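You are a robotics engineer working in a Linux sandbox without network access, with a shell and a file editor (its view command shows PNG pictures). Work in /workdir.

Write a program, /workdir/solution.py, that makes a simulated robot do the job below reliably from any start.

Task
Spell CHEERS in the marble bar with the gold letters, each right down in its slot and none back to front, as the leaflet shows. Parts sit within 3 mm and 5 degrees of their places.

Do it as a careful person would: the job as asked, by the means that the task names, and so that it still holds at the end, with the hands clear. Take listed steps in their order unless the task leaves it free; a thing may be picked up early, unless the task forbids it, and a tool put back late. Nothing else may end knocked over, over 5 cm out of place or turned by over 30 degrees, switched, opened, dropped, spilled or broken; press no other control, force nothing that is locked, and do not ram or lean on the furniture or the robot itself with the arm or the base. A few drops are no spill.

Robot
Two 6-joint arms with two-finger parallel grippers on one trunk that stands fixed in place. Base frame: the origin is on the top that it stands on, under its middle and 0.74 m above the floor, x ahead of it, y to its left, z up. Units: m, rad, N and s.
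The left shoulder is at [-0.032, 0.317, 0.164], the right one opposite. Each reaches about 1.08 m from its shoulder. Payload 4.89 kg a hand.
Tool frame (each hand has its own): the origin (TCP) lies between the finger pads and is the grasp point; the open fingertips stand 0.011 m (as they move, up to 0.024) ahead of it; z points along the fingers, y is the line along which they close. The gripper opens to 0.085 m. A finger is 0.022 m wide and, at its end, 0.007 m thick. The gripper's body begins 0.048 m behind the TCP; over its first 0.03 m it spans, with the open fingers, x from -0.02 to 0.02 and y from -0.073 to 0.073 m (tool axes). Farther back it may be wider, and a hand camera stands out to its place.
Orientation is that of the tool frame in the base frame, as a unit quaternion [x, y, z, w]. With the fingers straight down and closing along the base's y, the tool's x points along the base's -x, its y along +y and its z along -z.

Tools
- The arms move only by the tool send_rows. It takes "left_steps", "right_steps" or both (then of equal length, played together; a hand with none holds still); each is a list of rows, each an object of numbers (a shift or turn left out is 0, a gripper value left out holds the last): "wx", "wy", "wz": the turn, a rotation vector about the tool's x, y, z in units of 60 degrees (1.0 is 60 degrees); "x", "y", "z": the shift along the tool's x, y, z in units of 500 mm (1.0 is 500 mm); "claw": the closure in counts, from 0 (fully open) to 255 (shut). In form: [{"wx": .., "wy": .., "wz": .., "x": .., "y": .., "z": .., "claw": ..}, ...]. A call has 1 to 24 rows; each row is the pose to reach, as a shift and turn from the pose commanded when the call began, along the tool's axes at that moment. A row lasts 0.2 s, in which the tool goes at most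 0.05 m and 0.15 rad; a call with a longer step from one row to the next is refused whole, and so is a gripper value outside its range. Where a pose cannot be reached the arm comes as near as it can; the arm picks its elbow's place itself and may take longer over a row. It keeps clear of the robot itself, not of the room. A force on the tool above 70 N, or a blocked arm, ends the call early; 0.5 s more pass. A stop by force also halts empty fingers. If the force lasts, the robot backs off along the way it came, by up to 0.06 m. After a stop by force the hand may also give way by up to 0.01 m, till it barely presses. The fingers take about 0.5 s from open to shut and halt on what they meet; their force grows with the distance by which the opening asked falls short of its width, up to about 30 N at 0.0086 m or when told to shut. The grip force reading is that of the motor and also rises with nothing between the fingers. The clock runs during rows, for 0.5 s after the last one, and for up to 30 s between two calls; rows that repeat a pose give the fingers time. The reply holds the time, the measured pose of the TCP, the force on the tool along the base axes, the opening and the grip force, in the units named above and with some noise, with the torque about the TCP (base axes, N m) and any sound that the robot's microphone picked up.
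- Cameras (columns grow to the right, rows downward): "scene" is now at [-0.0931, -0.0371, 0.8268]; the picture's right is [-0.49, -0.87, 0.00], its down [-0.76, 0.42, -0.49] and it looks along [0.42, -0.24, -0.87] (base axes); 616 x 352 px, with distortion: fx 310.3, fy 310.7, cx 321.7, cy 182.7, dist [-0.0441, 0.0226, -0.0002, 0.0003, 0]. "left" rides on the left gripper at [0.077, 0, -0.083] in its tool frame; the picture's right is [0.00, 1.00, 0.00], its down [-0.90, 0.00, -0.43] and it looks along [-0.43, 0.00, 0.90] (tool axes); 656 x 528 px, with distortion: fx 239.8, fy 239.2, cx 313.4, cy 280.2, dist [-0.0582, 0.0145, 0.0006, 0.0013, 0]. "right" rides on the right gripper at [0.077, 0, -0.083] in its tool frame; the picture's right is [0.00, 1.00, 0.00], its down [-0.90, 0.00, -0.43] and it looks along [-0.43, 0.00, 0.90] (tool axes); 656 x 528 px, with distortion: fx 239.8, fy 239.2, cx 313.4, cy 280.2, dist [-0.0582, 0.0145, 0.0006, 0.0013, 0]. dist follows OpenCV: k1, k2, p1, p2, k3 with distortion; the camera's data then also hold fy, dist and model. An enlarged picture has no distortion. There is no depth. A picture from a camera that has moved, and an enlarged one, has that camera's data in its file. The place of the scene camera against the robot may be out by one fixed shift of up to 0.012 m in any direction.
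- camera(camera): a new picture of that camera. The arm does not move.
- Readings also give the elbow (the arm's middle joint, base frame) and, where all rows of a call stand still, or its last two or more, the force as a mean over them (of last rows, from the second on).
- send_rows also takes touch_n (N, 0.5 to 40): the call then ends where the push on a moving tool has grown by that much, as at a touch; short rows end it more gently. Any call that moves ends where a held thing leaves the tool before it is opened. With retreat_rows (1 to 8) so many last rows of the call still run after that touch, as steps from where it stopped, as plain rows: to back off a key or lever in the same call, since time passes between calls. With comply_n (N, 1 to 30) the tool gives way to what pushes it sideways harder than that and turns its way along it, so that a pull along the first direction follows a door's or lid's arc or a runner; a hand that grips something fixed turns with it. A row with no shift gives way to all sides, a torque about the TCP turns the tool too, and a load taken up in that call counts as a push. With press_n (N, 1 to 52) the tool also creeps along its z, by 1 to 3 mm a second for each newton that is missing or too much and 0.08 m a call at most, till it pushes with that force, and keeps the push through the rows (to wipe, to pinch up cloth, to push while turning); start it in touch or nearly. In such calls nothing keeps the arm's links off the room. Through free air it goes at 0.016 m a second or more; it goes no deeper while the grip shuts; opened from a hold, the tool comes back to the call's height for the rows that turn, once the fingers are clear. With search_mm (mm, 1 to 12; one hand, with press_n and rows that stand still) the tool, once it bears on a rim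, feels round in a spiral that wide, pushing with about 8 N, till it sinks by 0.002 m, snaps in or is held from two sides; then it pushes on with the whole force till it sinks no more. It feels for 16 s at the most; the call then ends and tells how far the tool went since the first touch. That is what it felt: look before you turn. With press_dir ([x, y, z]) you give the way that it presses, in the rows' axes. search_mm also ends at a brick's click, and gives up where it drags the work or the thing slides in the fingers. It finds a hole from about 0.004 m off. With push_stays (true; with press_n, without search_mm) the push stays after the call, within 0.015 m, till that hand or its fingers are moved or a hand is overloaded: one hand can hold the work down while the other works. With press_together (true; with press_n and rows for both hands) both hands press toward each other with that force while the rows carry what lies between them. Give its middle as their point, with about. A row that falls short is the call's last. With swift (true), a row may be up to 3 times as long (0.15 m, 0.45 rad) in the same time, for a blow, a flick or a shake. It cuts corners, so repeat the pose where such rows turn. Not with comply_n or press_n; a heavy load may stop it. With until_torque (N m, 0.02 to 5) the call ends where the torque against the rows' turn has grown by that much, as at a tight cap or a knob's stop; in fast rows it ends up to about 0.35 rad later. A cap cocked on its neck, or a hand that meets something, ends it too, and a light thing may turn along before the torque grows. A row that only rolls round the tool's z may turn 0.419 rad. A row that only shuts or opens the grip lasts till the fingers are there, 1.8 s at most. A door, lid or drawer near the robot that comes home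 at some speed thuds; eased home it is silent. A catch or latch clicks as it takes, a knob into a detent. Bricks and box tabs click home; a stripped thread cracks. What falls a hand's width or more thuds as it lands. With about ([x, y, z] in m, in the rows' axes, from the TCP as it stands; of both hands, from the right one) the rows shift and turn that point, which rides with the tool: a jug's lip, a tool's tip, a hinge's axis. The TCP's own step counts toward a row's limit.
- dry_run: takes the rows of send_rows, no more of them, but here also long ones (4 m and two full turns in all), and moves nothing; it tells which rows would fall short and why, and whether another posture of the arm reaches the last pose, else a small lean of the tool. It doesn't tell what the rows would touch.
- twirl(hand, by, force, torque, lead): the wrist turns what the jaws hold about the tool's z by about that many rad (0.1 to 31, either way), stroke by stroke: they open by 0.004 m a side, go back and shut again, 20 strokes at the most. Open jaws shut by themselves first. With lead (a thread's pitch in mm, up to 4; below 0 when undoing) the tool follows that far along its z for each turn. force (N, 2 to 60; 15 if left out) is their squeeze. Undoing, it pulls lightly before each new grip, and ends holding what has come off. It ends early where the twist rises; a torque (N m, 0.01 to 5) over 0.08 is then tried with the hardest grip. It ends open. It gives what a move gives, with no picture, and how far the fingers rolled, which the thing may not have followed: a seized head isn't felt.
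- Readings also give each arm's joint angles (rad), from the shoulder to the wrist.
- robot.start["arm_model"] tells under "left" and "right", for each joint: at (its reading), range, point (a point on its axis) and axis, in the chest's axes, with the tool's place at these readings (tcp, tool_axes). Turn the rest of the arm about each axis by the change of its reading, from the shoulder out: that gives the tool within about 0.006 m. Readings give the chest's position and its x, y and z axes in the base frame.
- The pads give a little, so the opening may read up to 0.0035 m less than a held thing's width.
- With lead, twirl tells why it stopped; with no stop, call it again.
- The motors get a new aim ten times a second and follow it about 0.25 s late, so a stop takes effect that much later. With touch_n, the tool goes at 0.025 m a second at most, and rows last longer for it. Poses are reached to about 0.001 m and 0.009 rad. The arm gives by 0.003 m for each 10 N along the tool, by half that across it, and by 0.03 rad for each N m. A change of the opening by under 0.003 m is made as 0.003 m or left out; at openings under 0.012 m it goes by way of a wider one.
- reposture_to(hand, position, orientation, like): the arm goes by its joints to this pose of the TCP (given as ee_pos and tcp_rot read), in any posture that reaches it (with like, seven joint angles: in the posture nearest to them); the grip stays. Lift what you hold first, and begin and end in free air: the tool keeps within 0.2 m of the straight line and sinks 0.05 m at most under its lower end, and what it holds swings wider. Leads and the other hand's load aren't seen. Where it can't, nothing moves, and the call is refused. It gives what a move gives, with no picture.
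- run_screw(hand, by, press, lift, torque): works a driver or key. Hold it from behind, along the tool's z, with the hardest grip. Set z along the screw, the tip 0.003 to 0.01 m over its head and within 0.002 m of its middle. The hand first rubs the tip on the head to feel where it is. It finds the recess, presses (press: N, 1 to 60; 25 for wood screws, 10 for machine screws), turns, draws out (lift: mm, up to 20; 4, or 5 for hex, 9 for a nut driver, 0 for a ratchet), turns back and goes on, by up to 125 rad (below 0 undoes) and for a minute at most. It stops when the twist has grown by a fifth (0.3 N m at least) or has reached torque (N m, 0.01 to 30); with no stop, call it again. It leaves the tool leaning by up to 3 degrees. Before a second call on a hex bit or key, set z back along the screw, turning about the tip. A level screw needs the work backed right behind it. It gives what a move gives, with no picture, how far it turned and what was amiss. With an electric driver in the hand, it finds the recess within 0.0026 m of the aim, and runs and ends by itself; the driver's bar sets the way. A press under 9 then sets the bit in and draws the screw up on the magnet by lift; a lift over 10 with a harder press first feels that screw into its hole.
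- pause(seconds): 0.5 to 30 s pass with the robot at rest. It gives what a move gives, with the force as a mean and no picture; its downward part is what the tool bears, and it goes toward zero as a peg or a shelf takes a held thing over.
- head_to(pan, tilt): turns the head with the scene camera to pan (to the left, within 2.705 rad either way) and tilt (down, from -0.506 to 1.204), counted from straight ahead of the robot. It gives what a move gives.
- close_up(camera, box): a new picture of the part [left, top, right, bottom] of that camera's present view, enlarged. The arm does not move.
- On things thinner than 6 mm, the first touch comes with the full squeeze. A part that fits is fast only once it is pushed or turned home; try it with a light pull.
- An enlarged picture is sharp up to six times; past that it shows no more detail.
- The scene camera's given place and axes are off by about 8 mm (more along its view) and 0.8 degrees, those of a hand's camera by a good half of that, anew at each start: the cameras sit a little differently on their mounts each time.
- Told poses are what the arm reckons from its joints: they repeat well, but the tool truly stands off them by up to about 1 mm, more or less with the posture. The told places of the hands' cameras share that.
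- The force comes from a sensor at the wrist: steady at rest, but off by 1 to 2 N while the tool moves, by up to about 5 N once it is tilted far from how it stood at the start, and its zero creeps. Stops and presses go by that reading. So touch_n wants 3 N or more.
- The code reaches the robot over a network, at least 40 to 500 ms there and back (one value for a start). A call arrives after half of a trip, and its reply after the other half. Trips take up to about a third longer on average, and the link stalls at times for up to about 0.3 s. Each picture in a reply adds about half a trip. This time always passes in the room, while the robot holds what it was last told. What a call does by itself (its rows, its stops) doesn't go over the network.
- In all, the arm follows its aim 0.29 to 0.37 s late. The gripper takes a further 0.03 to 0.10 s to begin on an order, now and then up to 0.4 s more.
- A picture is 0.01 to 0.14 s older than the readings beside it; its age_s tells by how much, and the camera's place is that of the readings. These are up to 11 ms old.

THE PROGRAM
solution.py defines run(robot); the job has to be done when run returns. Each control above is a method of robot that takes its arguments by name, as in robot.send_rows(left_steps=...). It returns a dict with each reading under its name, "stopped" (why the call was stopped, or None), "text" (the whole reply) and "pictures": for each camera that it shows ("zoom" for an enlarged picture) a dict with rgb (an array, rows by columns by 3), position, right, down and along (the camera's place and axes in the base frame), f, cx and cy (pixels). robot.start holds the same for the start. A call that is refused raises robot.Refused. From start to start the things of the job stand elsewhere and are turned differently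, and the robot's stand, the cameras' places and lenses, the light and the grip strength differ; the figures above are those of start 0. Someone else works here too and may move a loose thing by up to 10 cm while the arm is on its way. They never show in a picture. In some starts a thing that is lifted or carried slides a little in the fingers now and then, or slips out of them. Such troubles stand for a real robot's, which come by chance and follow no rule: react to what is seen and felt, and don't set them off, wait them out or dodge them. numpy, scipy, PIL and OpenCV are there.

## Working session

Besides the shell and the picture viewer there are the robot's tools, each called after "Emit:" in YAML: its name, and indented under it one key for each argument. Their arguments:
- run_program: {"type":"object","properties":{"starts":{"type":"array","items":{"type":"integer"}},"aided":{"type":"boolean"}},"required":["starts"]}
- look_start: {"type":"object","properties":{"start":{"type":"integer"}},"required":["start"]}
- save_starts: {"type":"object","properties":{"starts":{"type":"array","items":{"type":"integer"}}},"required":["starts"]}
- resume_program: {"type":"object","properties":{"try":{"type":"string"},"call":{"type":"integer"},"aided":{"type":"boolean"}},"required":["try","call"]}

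Start 0 reads:
clock: 0.0
left_ee_pos: [0.3847, -0.0496, 0.3249]
left_tcp_rot: [0.0, 1.0, -0.001, -0.001]
left_wrist_force: [0.0, 0.0, 0.0]
left_ft_torque: [0.0, 0.0, 0.0]
left_gripper_width: 0.0851
left_grasp_force: 0.1
left_joint angles: [0.728, 0.15, 0.0, 1.464, 1.614, 1.569, 0.728]
left_elbow: [0.1031, 0.3729, 0.5839]
right_ee_pos: [0.199, -0.9552, 0.2716]
right_tcp_rot: [0.0, 1.0, 0.0, 0.0]
right_wrist_force: [0.0, 0.0, 0.0]
right_ft_torque: [0.0, 0.0, 0.0]
right_gripper_width: 0.0851
right_grasp_force: 0.0
right_joint angles: [-1.562, 0.12, 0.0, 1.635, 1.756, 1.571, -1.562]
right_elbow: [0.0671, -0.471, 0.5861]
chest position: [-0.0001, 0.0001, 0.1638]
chest axes: [[1.0, 0.0, 0.0], [0.0, 1.0, 0.0], [0.0, 0.0, 1.0]]
head pan, tilt: [-0.508, 1.063]
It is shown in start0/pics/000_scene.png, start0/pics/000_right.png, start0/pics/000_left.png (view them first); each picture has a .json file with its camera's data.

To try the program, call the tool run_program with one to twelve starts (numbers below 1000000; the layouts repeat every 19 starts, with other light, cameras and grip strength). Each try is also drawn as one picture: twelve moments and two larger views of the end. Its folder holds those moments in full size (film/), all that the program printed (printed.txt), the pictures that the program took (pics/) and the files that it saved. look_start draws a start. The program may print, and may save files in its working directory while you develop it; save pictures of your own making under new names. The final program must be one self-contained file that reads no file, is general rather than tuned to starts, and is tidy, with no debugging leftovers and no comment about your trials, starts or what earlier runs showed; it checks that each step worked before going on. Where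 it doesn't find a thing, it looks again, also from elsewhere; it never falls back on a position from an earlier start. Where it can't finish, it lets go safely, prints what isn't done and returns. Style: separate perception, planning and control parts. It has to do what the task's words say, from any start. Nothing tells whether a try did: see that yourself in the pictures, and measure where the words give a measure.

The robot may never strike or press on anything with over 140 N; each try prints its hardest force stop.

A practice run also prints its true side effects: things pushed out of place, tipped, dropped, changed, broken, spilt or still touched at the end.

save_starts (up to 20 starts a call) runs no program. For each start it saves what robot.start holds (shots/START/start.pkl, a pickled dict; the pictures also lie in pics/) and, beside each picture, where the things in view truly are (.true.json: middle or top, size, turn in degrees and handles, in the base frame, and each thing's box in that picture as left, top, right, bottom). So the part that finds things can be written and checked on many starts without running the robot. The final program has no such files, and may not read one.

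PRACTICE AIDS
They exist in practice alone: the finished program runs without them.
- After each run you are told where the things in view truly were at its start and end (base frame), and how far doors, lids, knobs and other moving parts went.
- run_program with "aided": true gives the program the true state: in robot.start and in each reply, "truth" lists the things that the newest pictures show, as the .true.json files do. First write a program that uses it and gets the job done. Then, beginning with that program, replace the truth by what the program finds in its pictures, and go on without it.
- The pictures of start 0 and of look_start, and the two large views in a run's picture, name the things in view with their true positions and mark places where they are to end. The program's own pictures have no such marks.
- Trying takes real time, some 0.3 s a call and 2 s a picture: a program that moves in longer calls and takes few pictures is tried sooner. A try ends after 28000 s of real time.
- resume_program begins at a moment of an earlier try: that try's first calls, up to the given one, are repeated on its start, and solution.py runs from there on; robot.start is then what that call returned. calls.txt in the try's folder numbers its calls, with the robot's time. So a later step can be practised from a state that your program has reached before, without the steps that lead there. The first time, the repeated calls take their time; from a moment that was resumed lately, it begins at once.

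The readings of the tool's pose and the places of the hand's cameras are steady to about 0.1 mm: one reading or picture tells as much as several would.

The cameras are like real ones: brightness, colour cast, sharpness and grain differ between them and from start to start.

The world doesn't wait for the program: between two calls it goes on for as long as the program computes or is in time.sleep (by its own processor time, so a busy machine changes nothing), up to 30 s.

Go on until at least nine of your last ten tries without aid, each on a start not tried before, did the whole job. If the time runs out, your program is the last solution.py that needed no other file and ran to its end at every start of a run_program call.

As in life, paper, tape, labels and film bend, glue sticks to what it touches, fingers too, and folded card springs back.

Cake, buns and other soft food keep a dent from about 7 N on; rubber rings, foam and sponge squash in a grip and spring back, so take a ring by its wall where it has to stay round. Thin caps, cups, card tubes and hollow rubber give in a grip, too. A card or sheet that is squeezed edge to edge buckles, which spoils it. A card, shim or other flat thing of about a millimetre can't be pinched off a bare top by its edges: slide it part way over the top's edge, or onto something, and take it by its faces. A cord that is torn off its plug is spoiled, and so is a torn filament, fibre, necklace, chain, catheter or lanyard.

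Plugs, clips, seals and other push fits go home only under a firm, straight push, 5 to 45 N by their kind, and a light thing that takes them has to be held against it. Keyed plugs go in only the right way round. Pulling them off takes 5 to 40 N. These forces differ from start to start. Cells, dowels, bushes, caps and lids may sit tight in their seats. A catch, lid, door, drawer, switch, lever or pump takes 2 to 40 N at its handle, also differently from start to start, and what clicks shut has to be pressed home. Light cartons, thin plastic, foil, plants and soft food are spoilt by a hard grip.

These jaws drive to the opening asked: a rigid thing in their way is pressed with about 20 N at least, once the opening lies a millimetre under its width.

```bash
cd /workdir; ls -laR . | head -50; for f in start0/pics/*.json; do echo $f; cat $f; echo; done; nproc; free -g; python3 -c "import cv2, numpy, scipy; print(cv2.__version__, numpy.__version__, scipy.__version__)"
```

```text
.:
total 16
drwxr-xr-x  4 agent agent 4096 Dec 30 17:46 .
drwxr-xr-x 22 root  root  4096 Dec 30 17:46 ..
drwxr-xr-x  2 agent agent 4096 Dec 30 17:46 pics
drwxr-xr-x  3 agent agent 4096 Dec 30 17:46 start0

./pics:
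total 8
drwxr-xr-x 2 agent agent 4096 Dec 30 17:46 .
drwxr-xr-x 4 agent agent 4096 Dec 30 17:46 ..

./start0:
total 12
drwxr-xr-x 3 agent agent 4096 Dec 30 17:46 .
drwxr-xr-x 4 agent agent 4096 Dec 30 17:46 ..
drwxr-xr-x 2 agent agent 4096 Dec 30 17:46 pics

./start0/pics:
total 1220
drwxr-xr-x 2 agent agent   4096 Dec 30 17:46 .
drwxr-xr-x 3 agent agent   4096 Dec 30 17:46 ..
-rw-r--r-- 1 agent agent    276 Jan  1  1970 000_left.json
-rw-r--r-- 1 agent agent 436397 Jan  1  1970 000_left.png
-rw-r--r-- 1 agent agent    275 Jan  1  1970 000_right.json
-rw-r--r-- 1 agent agent 432520 Jan  1  1970 000_right.png
-rw-r--r-- 1 agent agent    278 Jan  1  1970 000_scene.json
-rw-r--r-- 1 agent agent 356014 Jan  1  1970 000_scene.png
start0/pics/000_left.json
{"position": [0.3085, -0.0495, 0.4089], "right": [0.0014, 1.0, -0.0017], "down": [0.9029, -0.0005, 0.4297], "along": [0.4297, -0.0021, -0.9029], "f": 239.8, "cx": 313.4, "cy": 280.2, "fy": 239.2, "dist": [-0.0582, 0.0145, 0.0006, 0.0013, 0], "model": "radial", "age_s": 0.042}
start0/pics/000_right.json
{"position": [0.1218, -0.9558, 0.3548], "right": [0.0002, 1.0, -0.0012], "down": [0.9024, 0.0004, 0.4309], "along": [0.4309, -0.0011, -0.9024], "f": 239.8, "cx": 313.4, "cy": 280.2, "fy": 239.2, "dist": [-0.0582, 0.0145, 0.0006, 0.0013, 0], "model": "radial", "age_s": 0.015}
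start0/pics/000_scene.json
{"position": [-0.0931, -0.0371, 0.8268], "right": [-0.4858, -0.8741, 0.0], "down": [-0.764, 0.4246, -0.4858], "along": [0.4247, -0.236, -0.8741], "f": 310.3, "cx": 321.7, "cy": 182.7, "fy": 310.7, "dist": [-0.0441, 0.0226, -0.0002, 0.0003, 0], "model": "radial", "age_s": 0.024}
2
               total        used        free      shared  buff/cache   available
Mem:               3           0           3           0           0           3
Swap:              0           0           0
4.12.0 2.3.5 1.16.1
```

View /workdir/start0/pics/000_scene.png

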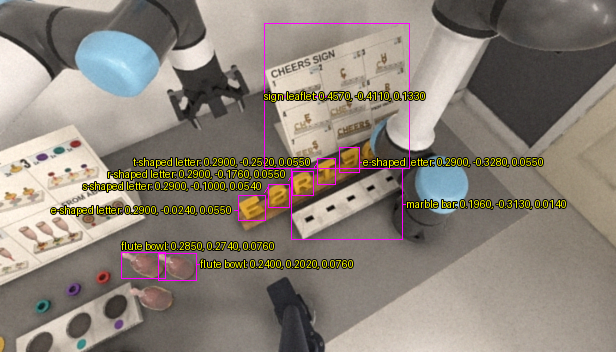

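View /workdir/start0/pics/000_left.png

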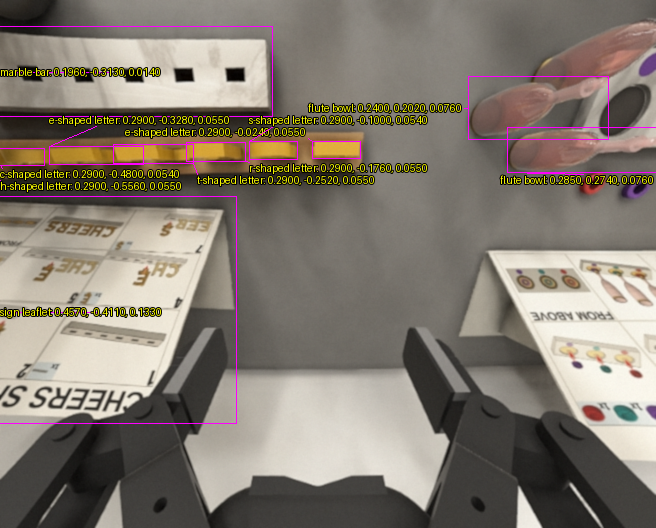

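View /workdir/start0/pics/000_right.png

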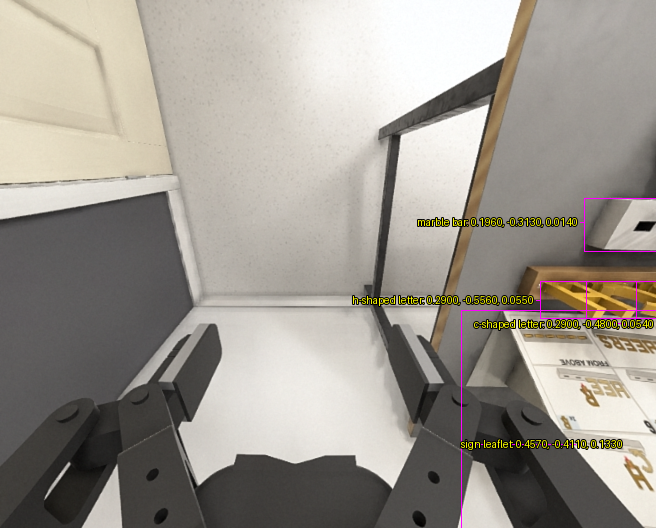

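Emit:
save_starts:
  starts: [0,1,2,3,4,5,6,7,8,9,10,11,12,13,14,15,16,17,18]

```text
shots/0: start.pkl, pics/000_scene.true.json, pics/000_right.true.json, pics/000_left.true.json
shots/1: start.pkl, pics/000_scene.true.json, pics/000_right.true.json, pics/000_left.true.json
shots/2: start.pkl, pics/000_scene.true.json, pics/000_right.true.json, pics/000_left.true.json
shots/3: start.pkl, pics/000_scene.true.json, pics/000_right.true.json, pics/000_left.true.json
shots/4: start.pkl, pics/000_scene.true.json, pics/000_right.true.json, pics/000_left.true.json
shots/5: start.pkl, pics/000_scene.true.json, pics/000_right.true.json, pics/000_left.true.json
shots/6: start.pkl, pics/000_scene.true.json, pics/000_right.true.json, pics/000_left.true.json
shots/7: start.pkl, pics/000_scene.true.json, pics/000_right.true.json, pics/000_left.true.json
shots/8: start.pkl, pics/000_scene.true.json, pics/000_right.true.json, pics/000_left.true.json
shots/9: start.pkl, pics/000_scene.true.json, pics/000_right.true.json, pics/000_left.true.json
shots/10: start.pkl, pics/000_scene.true.json, pics/000_right.true.json, pics/000_left.true.json
shots/11: start.pkl, pics/000_scene.true.json, pics/000_right.true.json, pics/000_left.true.json
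shots/12: start.pkl, pics/000_scene.true.json, pics/000_right.true.json, pics/000_left.true.json
shots/13: start.pkl, pics/000_scene.true.json, pics/000_right.true.json, pics/000_left.true.json
shots/14: start.pkl, pics/000_scene.true.json, pics/000_right.true.json, pics/000_left.true.json
shots/15: start.pkl, pics/000_scene.true.json, pics/000_right.true.json, pics/000_left.true.json
shots/16: start.pkl, pics/000_scene.true.json, pics/000_right.true.json, pics/000_left.true.json
shots/17: start.pkl, pics/000_scene.true.json, pics/000_right.true.json, pics/000_left.true.json
shots/18: start.pkl, pics/000_scene.true.json, pics/000_right.true.json, pics/000_left.true.json
```

Emit:
look_start:
  start: 1

```text
clock: 0.0
left_ee_pos: [0.3863, -0.0456, 0.3461]
left_tcp_rot: [0.0, 1.0, 0.0, 0.001]
left_wrist_force: [0.0, 0.0, 0.0]
left_ft_torque: [0.0, 0.0, 0.0]
left_gripper_width: 0.0851
left_grasp_force: 0.1
left_joint angles: [0.721, 0.141, 0.0, 1.421, 1.564, 1.571, 0.721]
left_elbow: [0.1, 0.3749, 0.5848]
right_ee_pos: [0.2078, -0.9143, 0.2469]
right_tcp_rot: [0.0, 1.0, 0.0, 0.0]
right_wrist_force: [0.0, 0.0, 0.0]
right_ft_torque: [0.0, 0.0, 0.0]
right_gripper_width: 0.0851
right_grasp_force: 0.0
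right_joint angles: [-1.543, 0.045, 0.0, 1.782, 1.827, 1.571, -1.543]
right_elbow: [0.0681, -0.4391, 0.589]
chest position: [-0.0, -0.0, 0.1641]
chest axes: [[1.0, 0.0, 0.0], [0.0, 1.0, 0.0], [0.0, 0.0, 1.0]]
pictures: runs/002_start1/pics/000_scene.png, runs/002_start1/pics/000_right.png, runs/002_start1/pics/000_left.png
```

```bash
cd /workdir; cat shots/0/pics/000_scene.true.json; echo; cat shots/0/pics/000_left.true.json; echo; python3 -c "
import pickle
d=pickle.load(open('shots/0/start.pkl','rb'))
for k,v in d.items():
    if k=='pictures':
        for c,p in v.items(): print(c,{a:(b.shape if hasattr(b,'shape') else b) for a,b in p.items()})
    else: print(k,repr(v))
"; ls shots/0/pics
```

```text
{"time_s": 0.0, "things": [{"name": "marble bar", "centre": [0.196, -0.313, 0.014], "size": [0.41, 0.07, 0.028], "yaw": -91.0, "tilt": 0, "foot_top_z": [0.0, 0.028], "box": [291, 168, 402, 239]}, {"name": "c-shaped letter", "centre": [0.29, -0.48, 0.054], "size": [0.056, 0.014, 0.096], "yaw": -90.0, "tilt": 0, "foot_top_z": [0.006, 0.102]}, {"name": "h-shaped letter", "centre": [0.29, -0.556, 0.055], "size": [0.056, 0.014, 0.097], "yaw": -90.0, "tilt": 0, "foot_top_z": [0.006, 0.103]}, {"name": "e-shaped letter", "centre": [0.29, -0.024, 0.055], "size": [0.056, 0.014, 0.097], "yaw": -90.0, "tilt": 0, "foot_top_z": [0.006, 0.103], "box": [238, 195, 265, 220]}, {"name": "e-shaped letter", "centre": [0.29, -0.328, 0.055], "size": [0.056, 0.014, 0.097], "yaw": 90.0, "tilt": 0, "foot_top_z": [0.006, 0.103], "box": [339, 147, 359, 172]}, {"name": "r-shaped letter", "centre": [0.29, -0.176, 0.055], "size": [0.056, 0.014, 0.097], "yaw": -90.0, "tilt": 0, "foot_top_z": [0.006, 0.103], "box": [292, 171, 313, 195]}, {"name": "s-shaped letter", "centre": [0.29, -0.1, 0.054], "size":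 [0.056, 0.014, 0.096], "yaw": 90.0, "tilt": 0, "foot_top_z": [0.006, 0.102], "box": [268, 184, 289, 207]}, {"name": "t-shaped letter", "centre": [0.29, -0.252, 0.055], "size": [0.056, 0.014, 0.097], "yaw": -90.0, "tilt": 0, "foot_top_z": [0.006, 0.103], "box": [317, 158, 335, 184]}, {"name": "flute bowl", "centre": [0.24, 0.202, 0.076], "size": [0.048, 0.048, 0.152], "yaw": -90.0, "tilt": 180, "foot_top_z": [0.0, 0.152], "box": [158, 253, 196, 280]}, {"name": "flute bowl", "centre": [0.285, 0.274, 0.076], "size": [0.048, 0.048, 0.152], "yaw": -90.0, "tilt": 180, "foot_top_z": [0.0, 0.152], "box": [121, 252, 165, 278]}, {"name": "sign leaflet", "centre": [0.457, -0.411, 0.133], "size": [0.42, 0.193, 0.265], "yaw": -93.0, "tilt": 0, "foot_top_z": [0.0, 0.265], "box": [264, 23, 409, 168]}]}
{"time_s": 0.0, "things": [{"name": "marble bar", "centre": [0.196, -0.313, 0.014], "size": [0.41, 0.07, 0.028], "yaw": -91.0, "tilt": 0, "foot_top_z": [0.0, 0.028], "box": [-50, 26, 272, 116]}, {"name": "c-shaped letter", "centre": [0.29, -0.48, 0.054], "size": [0.056, 0.014, 0.096], "yaw": -90.0, "tilt": 0, "foot_top_z": [0.006, 0.102], "box": [-39, 148, 44, 165]}, {"name": "h-shaped letter", "centre": [0.29, -0.556, 0.055], "size": [0.056, 0.014, 0.097], "yaw": -90.0, "tilt": 0, "foot_top_z": [0.006, 0.103], "box": [-39, 162, -8, 166]}, {"name": "e-shaped letter", "centre": [0.29, -0.024, 0.055], "size": [0.056, 0.014, 0.097], "yaw": -90.0, "tilt": 0, "foot_top_z": [0.006, 0.103], "box": [312, 141, 360, 158]}, {"name": "e-shaped letter", "centre": [0.29, -0.328, 0.055], "size": [0.056, 0.014, 0.097], "yaw": 90.0, "tilt": 0, "foot_top_z": [0.006, 0.103], "box": [49, 146, 143, 164]}, {"name": "r-shaped letter", "centre": [0.29, -0.176, 0.055], "size": [0.056, 0.014, 0.097], "yaw": -90.0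, "tilt": 0, "foot_top_z": [0.006, 0.103], "box": [186, 142, 245, 161]}, {"name": "s-shaped letter", "centre": [0.29, -0.1, 0.054], "size": [0.056, 0.014, 0.096], "yaw": 90.0, "tilt": 0, "foot_top_z": [0.006, 0.102], "box": [249, 141, 297, 159]}, {"name": "t-shaped letter", "centre": [0.29, -0.252, 0.055], "size": [0.056, 0.014, 0.097], "yaw": -90.0, "tilt": 0, "foot_top_z": [0.006, 0.103], "box": [113, 144, 193, 163]}, {"name": "flute bowl", "centre": [0.24, 0.202, 0.076], "size": [0.048, 0.048, 0.152], "yaw": -90.0, "tilt": 180, "foot_top_z": [0.0, 0.152], "box": [468, 76, 608, 139]}, {"name": "flute bowl", "centre": [0.285, 0.274, 0.076], "size": [0.048, 0.048, 0.152], "yaw": -90.0, "tilt": 180, "foot_top_z": [0.0, 0.152], "box": [507, 127, 660, 172]}, {"name": "sign leaflet", "centre": [0.457, -0.411, 0.133], "size": [0.42, 0.193, 0.265], "yaw": -93.0, "tilt": 0, "foot_top_z": [0.0, 0.265], "box": [-40, 196, 236, 423]}]}
stopped None
text 'clock: 0.0\nleft_ee_pos: [0.3847, -0.0496, 0.3249]\nleft_tcp_rot: [0.0, 1.0, -0.001, -0.001]\nleft_wrist_force: [0.0, 0.0, 0.0]\nleft_ft_torque: [0.0, 0.0, 0.0]\nleft_gripper_width: 0.0851\nleft_grasp_force: 0.1\nleft_joint angles: [0.728, 0.15, 0.0, 1.464, 1.614, 1.569, 0.728]\nleft_elbow: [0.1031, 0.3729, 0.5839]\nright_ee_pos: [0.199, -0.9552, 0.2716]\nright_tcp_rot: [0.0, 1.0, 0.0, 0.0]\nright_wrist_force: [0.0, 0.0, 0.0]\nright_ft_torque: [0.0, 0.0, 0.0]\nright_gripper_width: 0.0851\nright_grasp_force: 0.0\nright_joint angles: [-1.562, 0.12, 0.0, 1.635, 1.756, 1.571, -1.562]\nright_elbow: [0.0671, -0.471, 0.5861]\nchest position: [-0.0001, 0.0001, 0.1638]\nchest axes: [[1.0, 0.0, 0.0], [0.0, 1.0, 0.0], [0.0, 0.0, 1.0]]\nhead pan, tilt: [-0.508, 1.063]'
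clock 0.0
left_ee_pos [0.3847, -0.0496, 0.3249]
left_tcp_rot [0.0, 1.0, -0.001, -0.001]
left_wrist_force [0.0, 0.0, 0.0]
left_ft_torque [0.0, 0.0, 0.0]
left_gripper_width 0.0851
left_grasp_force 0.1
left_joint angles [0.728, 0.15, 0.0, 1.464, 1.614, 1.569, 0.728]
left_elbow [0.1031, 0.3729, 0.5839]
right_ee_pos [0.199, -0.9552, 0.2716]
right_tcp_rot [0.0, 1.0, 0.0, 0.0]
right_wrist_force [0.0, 0.0, 0.0]
right_ft_torque [0.0, 0.0, 0.0]
right_gripper_width 0.0851
right_grasp_force 0.0
right_joint angles [-1.562, 0.12, 0.0, 1.635, 1.756, 1.571, -1.562]
right_elbow [0.0671, -0.471, 0.5861]
chest position [-0.0001, 0.0001, 0.1638]
chest axes [[1.0, 0.0, 0.0], [0.0, 1.0, 0.0], [0.0, 0.0, 1.0]]
head pan, tilt [-0.508, 1.063]
scene {'position': (3,), 'right': (3,), 'down': (3,), 'along': (3,), 'f': 310.3, 'cx': 321.7, 'cy': 182.7, 'fy': 310.7, 'dist': (5,), 'model': 'radial', 'age_s': 0.024, 'rgb': (352, 616, 3)}
right {'position': (3,), 'right': (3,), 'down': (3,), 'along': (3,), 'f': 239.8, 'cx': 313.4, 'cy': 280.2, 'fy': 239.2, 'dist': (5,), 'model': 'radial', 'age_s': 0.015, 'rgb': (528, 656, 3)}
left {'position': (3,), 'right': (3,), 'down': (3,), 'along': (3,), 'f': 239.8, 'cx': 313.4, 'cy': 280.2, 'fy': 239.2, 'dist': (5,), 'model': 'radial', 'age_s': 0.042, 'rgb': (528, 656, 3)}
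arm_model {'left': {'at': [0.72833, 0.14992, 0.0, 1.46485, 1.61478, 1.5694, 0.72763], 'range': [[-2.96706, 2.96706], [-1.65806, 1.95477], [0.0, 0.0], [0.03491, 2.86234], [-1.15192, 4.76475], [-2.96706, 2.96706], [-3.05433, 3.05433]], 'point': [[0.06, 0.42, 0.0], [-0.0319, 0.317, 0.0], [-0.0319, 0.317, 0.0], [0.1027, 0.3725, 0.4203], [0.395, 0.1118, 0.403], [0.3105, 0.0171, 0.403], [0.385, -0.0496, 0.303]], 'axis': [[0.0, 0.0, -1.0], [0.6656, 0.7463, 0.0], [0.0, 0.0, 0.0], [0.6656, 0.7463, 0.0], [-0.6656, -0.7463, 0.0], [0.7463, -0.6656, -0.0002], [0.001, 0.0009, 1.0]], 'slides': [False, False, False, False, False, False, False], 'tcp': [0.3848, -0.0497, 0.1609], 'tool_axes': [[-1.0, 0.0007, 0.001], [0.0007, 1.0, -0.0009], [-0.001, -0.0009, -1.0]]}, 'right': {'at': [-1.56172, 0.1206, 0.0, 1.63572, 1.75667, 1.57062, -1.5619], 'range': [[-2.96706, 2.96706], [-1.65806, 1.95477], [0.0, 0.0], [0.03491, 2.86234], [-1.15192, 4.76475], [-2.96706, 2.96706], [-3.05433, 3.05433]], 'point': [[0.06, -0.42, 0.0], [0.198, -0.4187, 0.0], [0.198, -0.4187, 0.0], [0.0675, -0.4711, 0.422], [0.071, -0.8563, 0.3497], [0.198, -0.8552, 0.3497], [0.1989, -0.9552, 0.2497]], 'axis': [[0.0, 0.0, 1.0], [1.0, 0.0091, 0.0], [0.0, 0.0, 0.0], [1.0, 0.0091, 0.0], [-1.0, -0.0091, 0.0], [-0.0091, 1.0, -0.0004], [0.0002, -0.0004, -1.0]], 'slides': [False, False, False, False, False, False, False], 'tcp': [0.1989, -0.9552, 0.1076], 'tool_axes': [[-1.0, -0.0002, -0.0002], [-0.0002, 1.0, -0.0004], [0.0002, -0.0004, -1.0]]}}
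000_left.json
000_left.png
000_left.true.json
000_right.json
000_right.png
000_right.true.json
000_scene.json
000_scene.png
000_scene.true.json
```

```bash
cd /workdir; python3 -c "
import pickle,cv2,numpy as np
ims=[]
for i in range(19):
    d=pickle.load(open(f'shots/{i}/start.pkl','rb'))
    im=d['pictures']['scene']['rgb'][:,:,::-1].copy()
    cv2.putText(im,str(i),(5,25),0,1,(0,0,255),2)
    ims.append(im)
print([i.shape for i in ims])
ims=[cv2.resize(i,(616,352)) for i in ims]
ims.append(np.zeros_like(ims[0]));ims.append(np.zeros_like(ims[0]))
cv2.imwrite('m1.png',np.vstack([np.hstack(ims[r*3:r*3+3]) for r in range(0,3)]))
cv2.imwrite('m2.png',np.vstack([np.hstack(ims[r*3:r*3+3]) for r in range(3,7)]))
"
```

```text
[(352, 616, 3), (352, 616, 3), (352, 616, 3), (352, 616, 3), (352, 616, 3), (352, 616, 3), (352, 616, 3), (352, 616, 3), (352, 616, 3), (352, 616, 3), (352, 616, 3), (352, 616, 3), (352, 616, 3), (352, 616, 3), (352, 616, 3), (352, 616, 3), (352, 616, 3), (352, 616, 3), (352, 616, 3)]
```

View /workdir/m1.png

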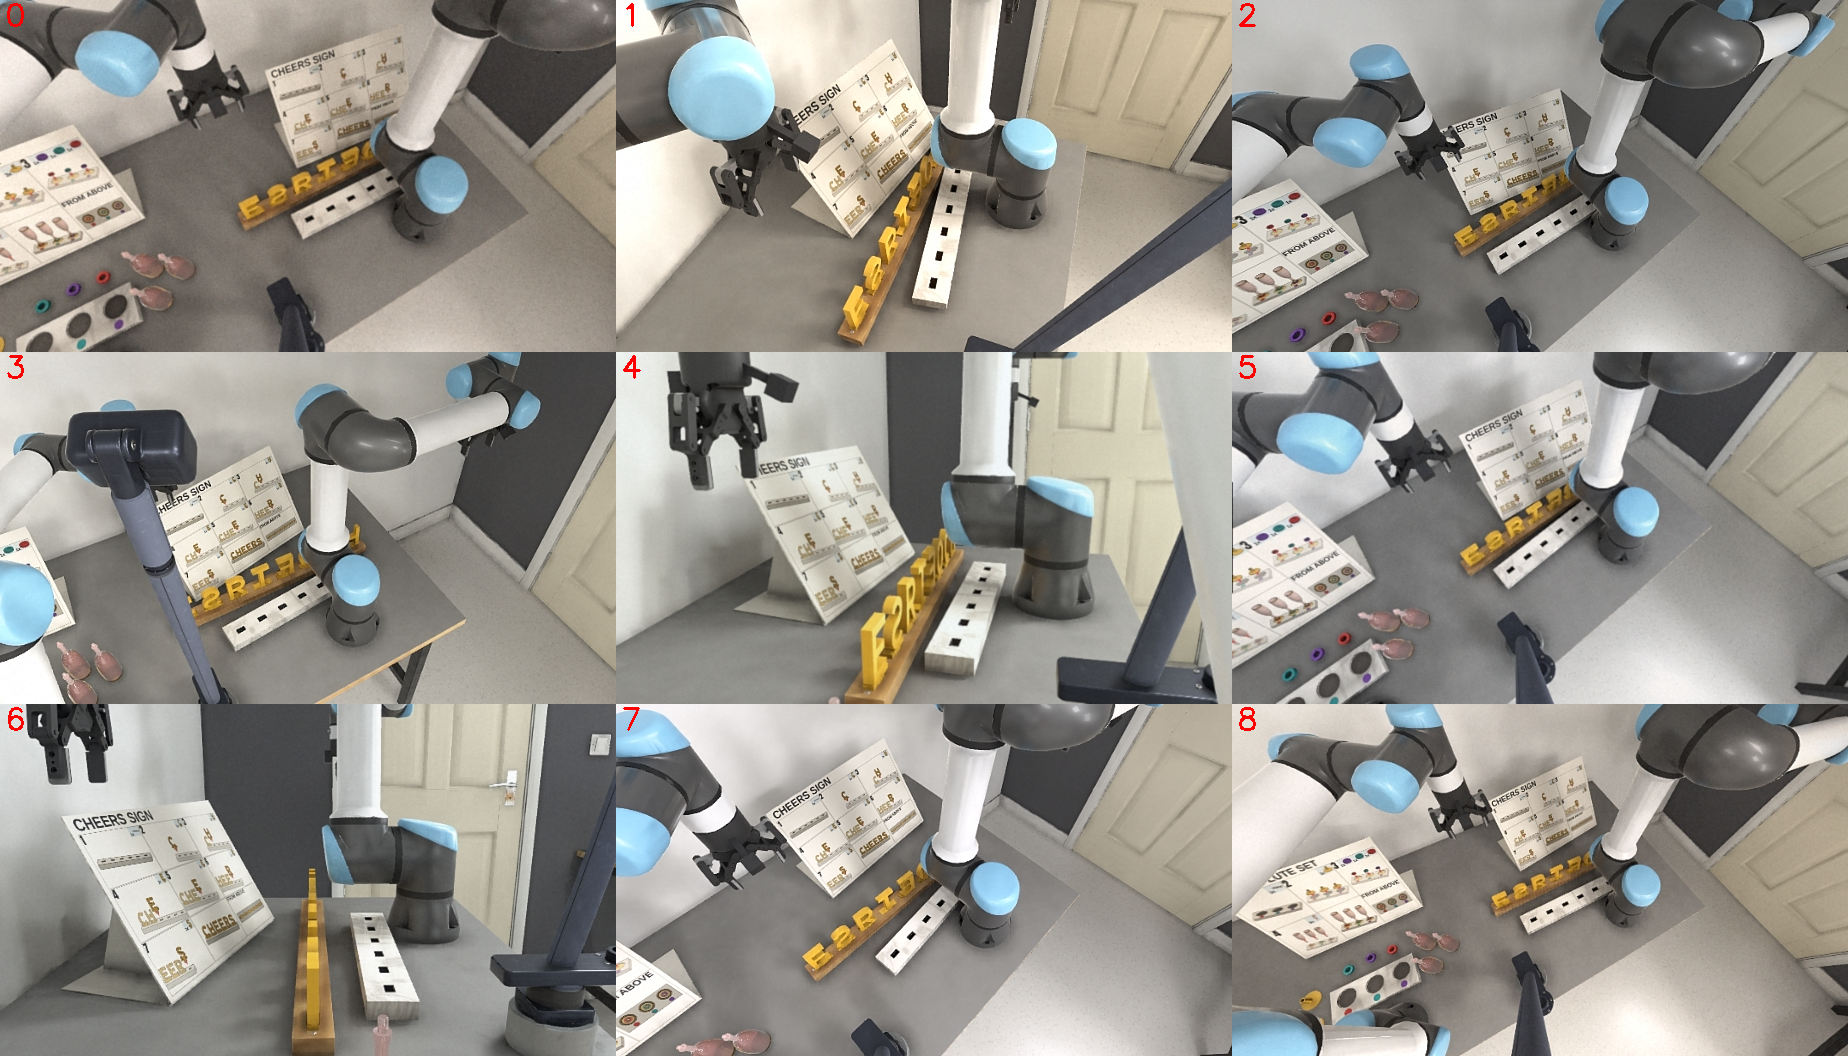

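View /workdir/m2.png

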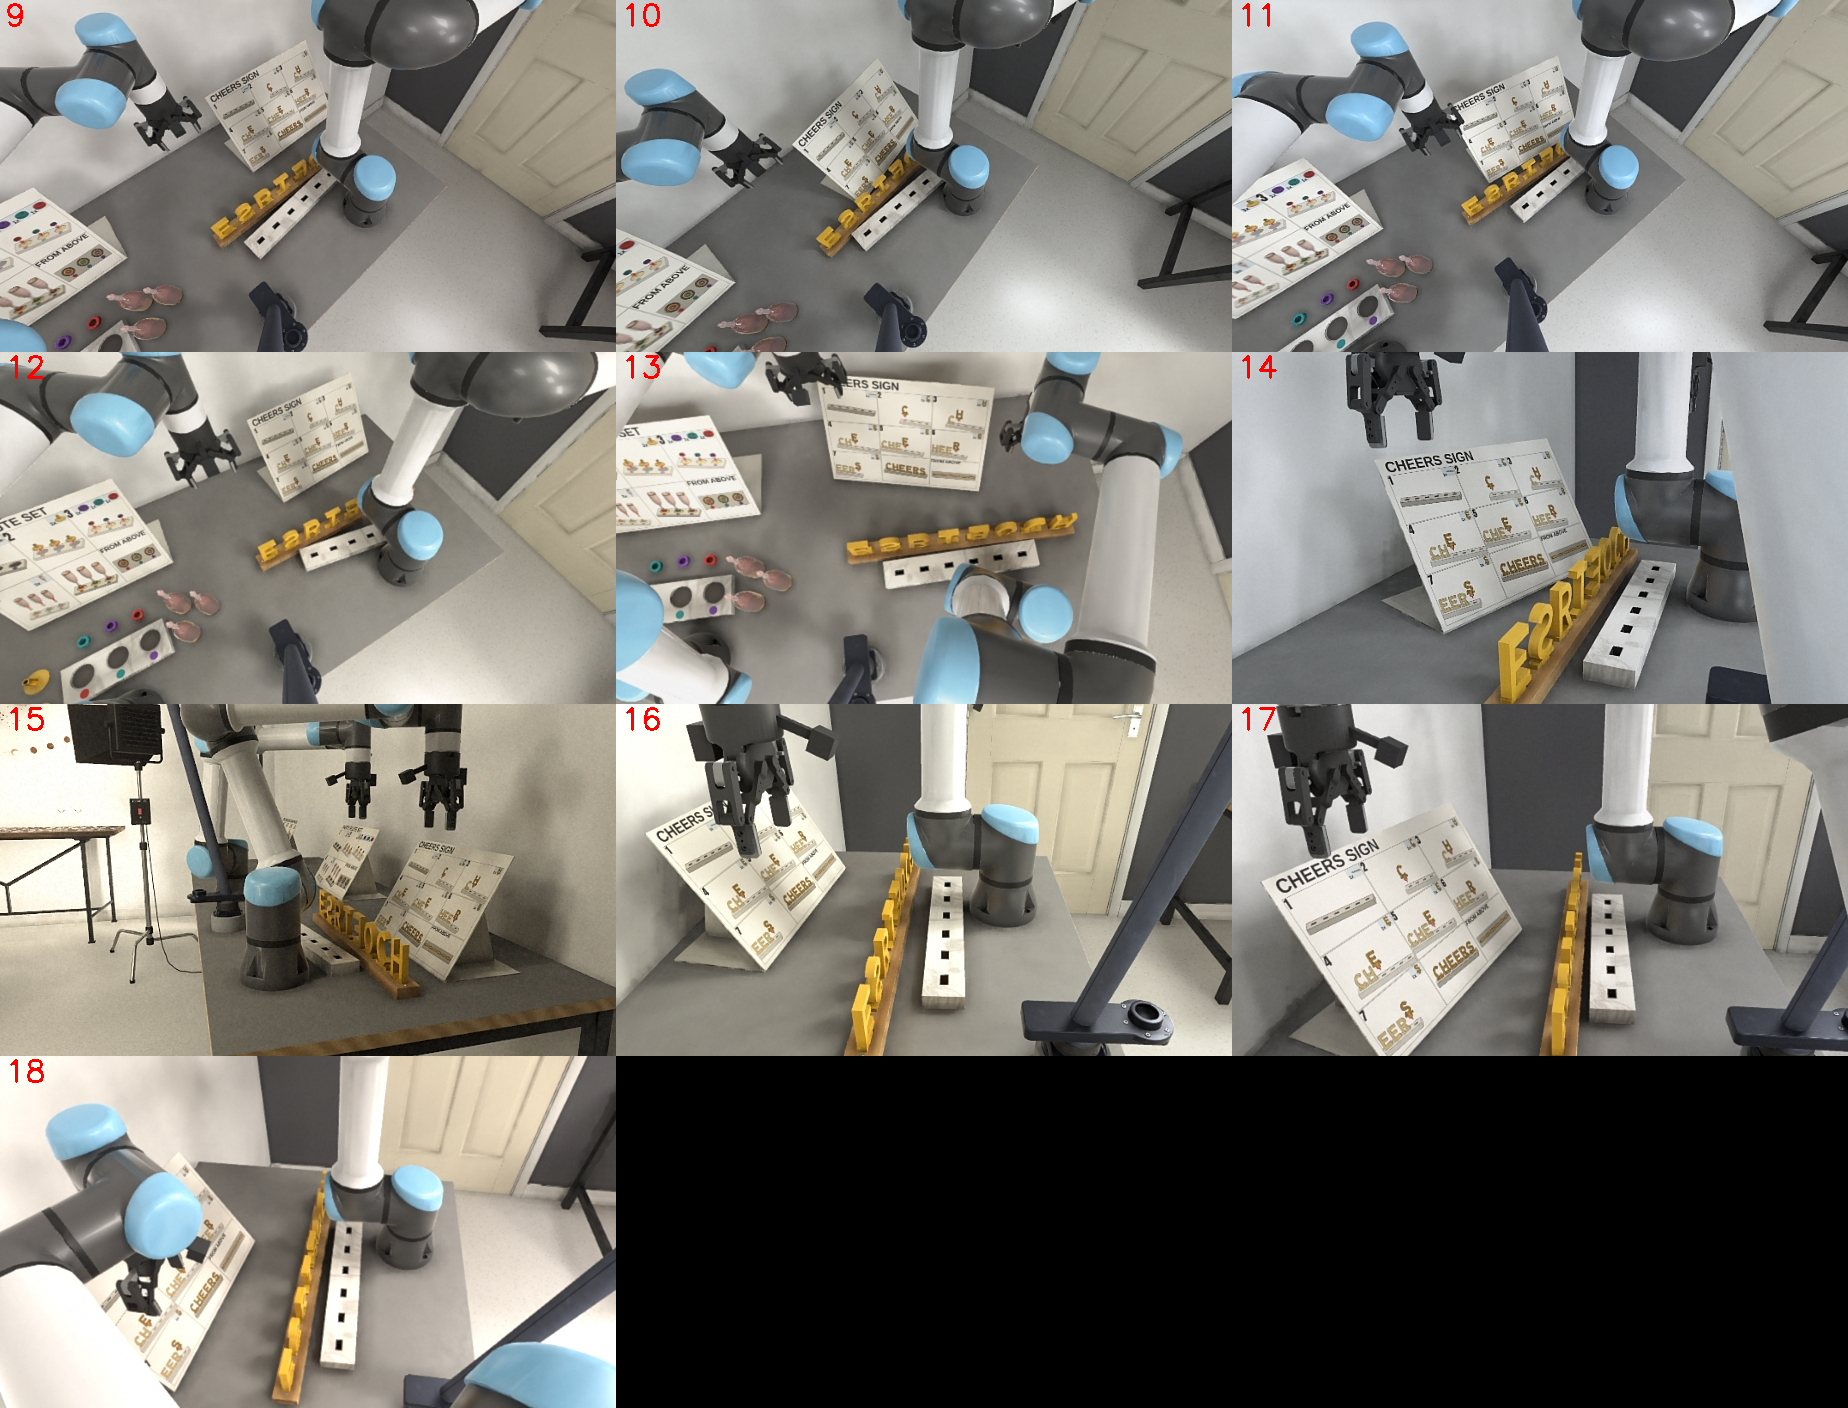

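```bash
cd /workdir; cat > truth.py <<'E'
import json,pickle
def truth(i):
    th={}
    for c in ['scene','left','right']:
        for t in json.load(open(f'shots/{i}/pics/000_{c}.true.json'))['things']:
            th[(t['name'],tuple(t['centre']))]=t
    return list(th.values())
if __name__=='__main__':
  for i in range(19):
    d=pickle.load(open(f'shots/{i}/start.pkl','rb'))
    print(i,'L',d['left_ee_pos'],'R',d['right_ee_pos'],d['head pan, tilt'],d['pictures']['scene']['position'])
    T=truth(i)
    L=sorted([t for t in T if 'letter' in t['name']],key=lambda t:-t['centre'][1])
    print('   ',' '.join(f"{t['name'][0]}({t['centre'][0]:.3f},{t['centre'][1]:.3f},{t['yaw']:.0f})" for t in L))
    for t in T:
        if 'letter' not in t['name']: print('   ',t['name'],t['centre'],t['yaw'],t['size'] if i==0 or t['name'] not in('marble bar','sign leaflet') else '')
E
python3 truth.py
```

```text
0 L [0.3847, -0.0496, 0.3249] R [0.199, -0.9552, 0.2716] [-0.508, 1.063] [-0.0931 -0.0371  0.8268]
    e(0.290,-0.024,-90) s(0.290,-0.100,90) r(0.290,-0.176,-90) t(0.290,-0.252,-90) e(0.290,-0.328,90) c(0.290,-0.480,-90) h(0.290,-0.556,-90)
    marble bar [0.196, -0.313, 0.014] -91.0 [0.41, 0.07, 0.028]
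    flute bowl [0.24, 0.202, 0.076] -90.0 [0.048, 0.048, 0.152]
    flute bowl [0.285, 0.274, 0.076] -90.0 [0.048, 0.048, 0.152]
    sign leaflet [0.457, -0.411, 0.133] -93.0 [0.42, 0.193, 0.265]Traceback (most recent call last):
  File "/workdir/truth.py", line 11, in <module>
    print(i,'L',d['left_ee_pos'],'R',d['right_ee_pos'],d['head pan, tilt'],d['pictures']['scene']['position'])
                                                       ~^^^^^^^^^^^^^^^^^^
KeyError: 'head pan, tilt'
```

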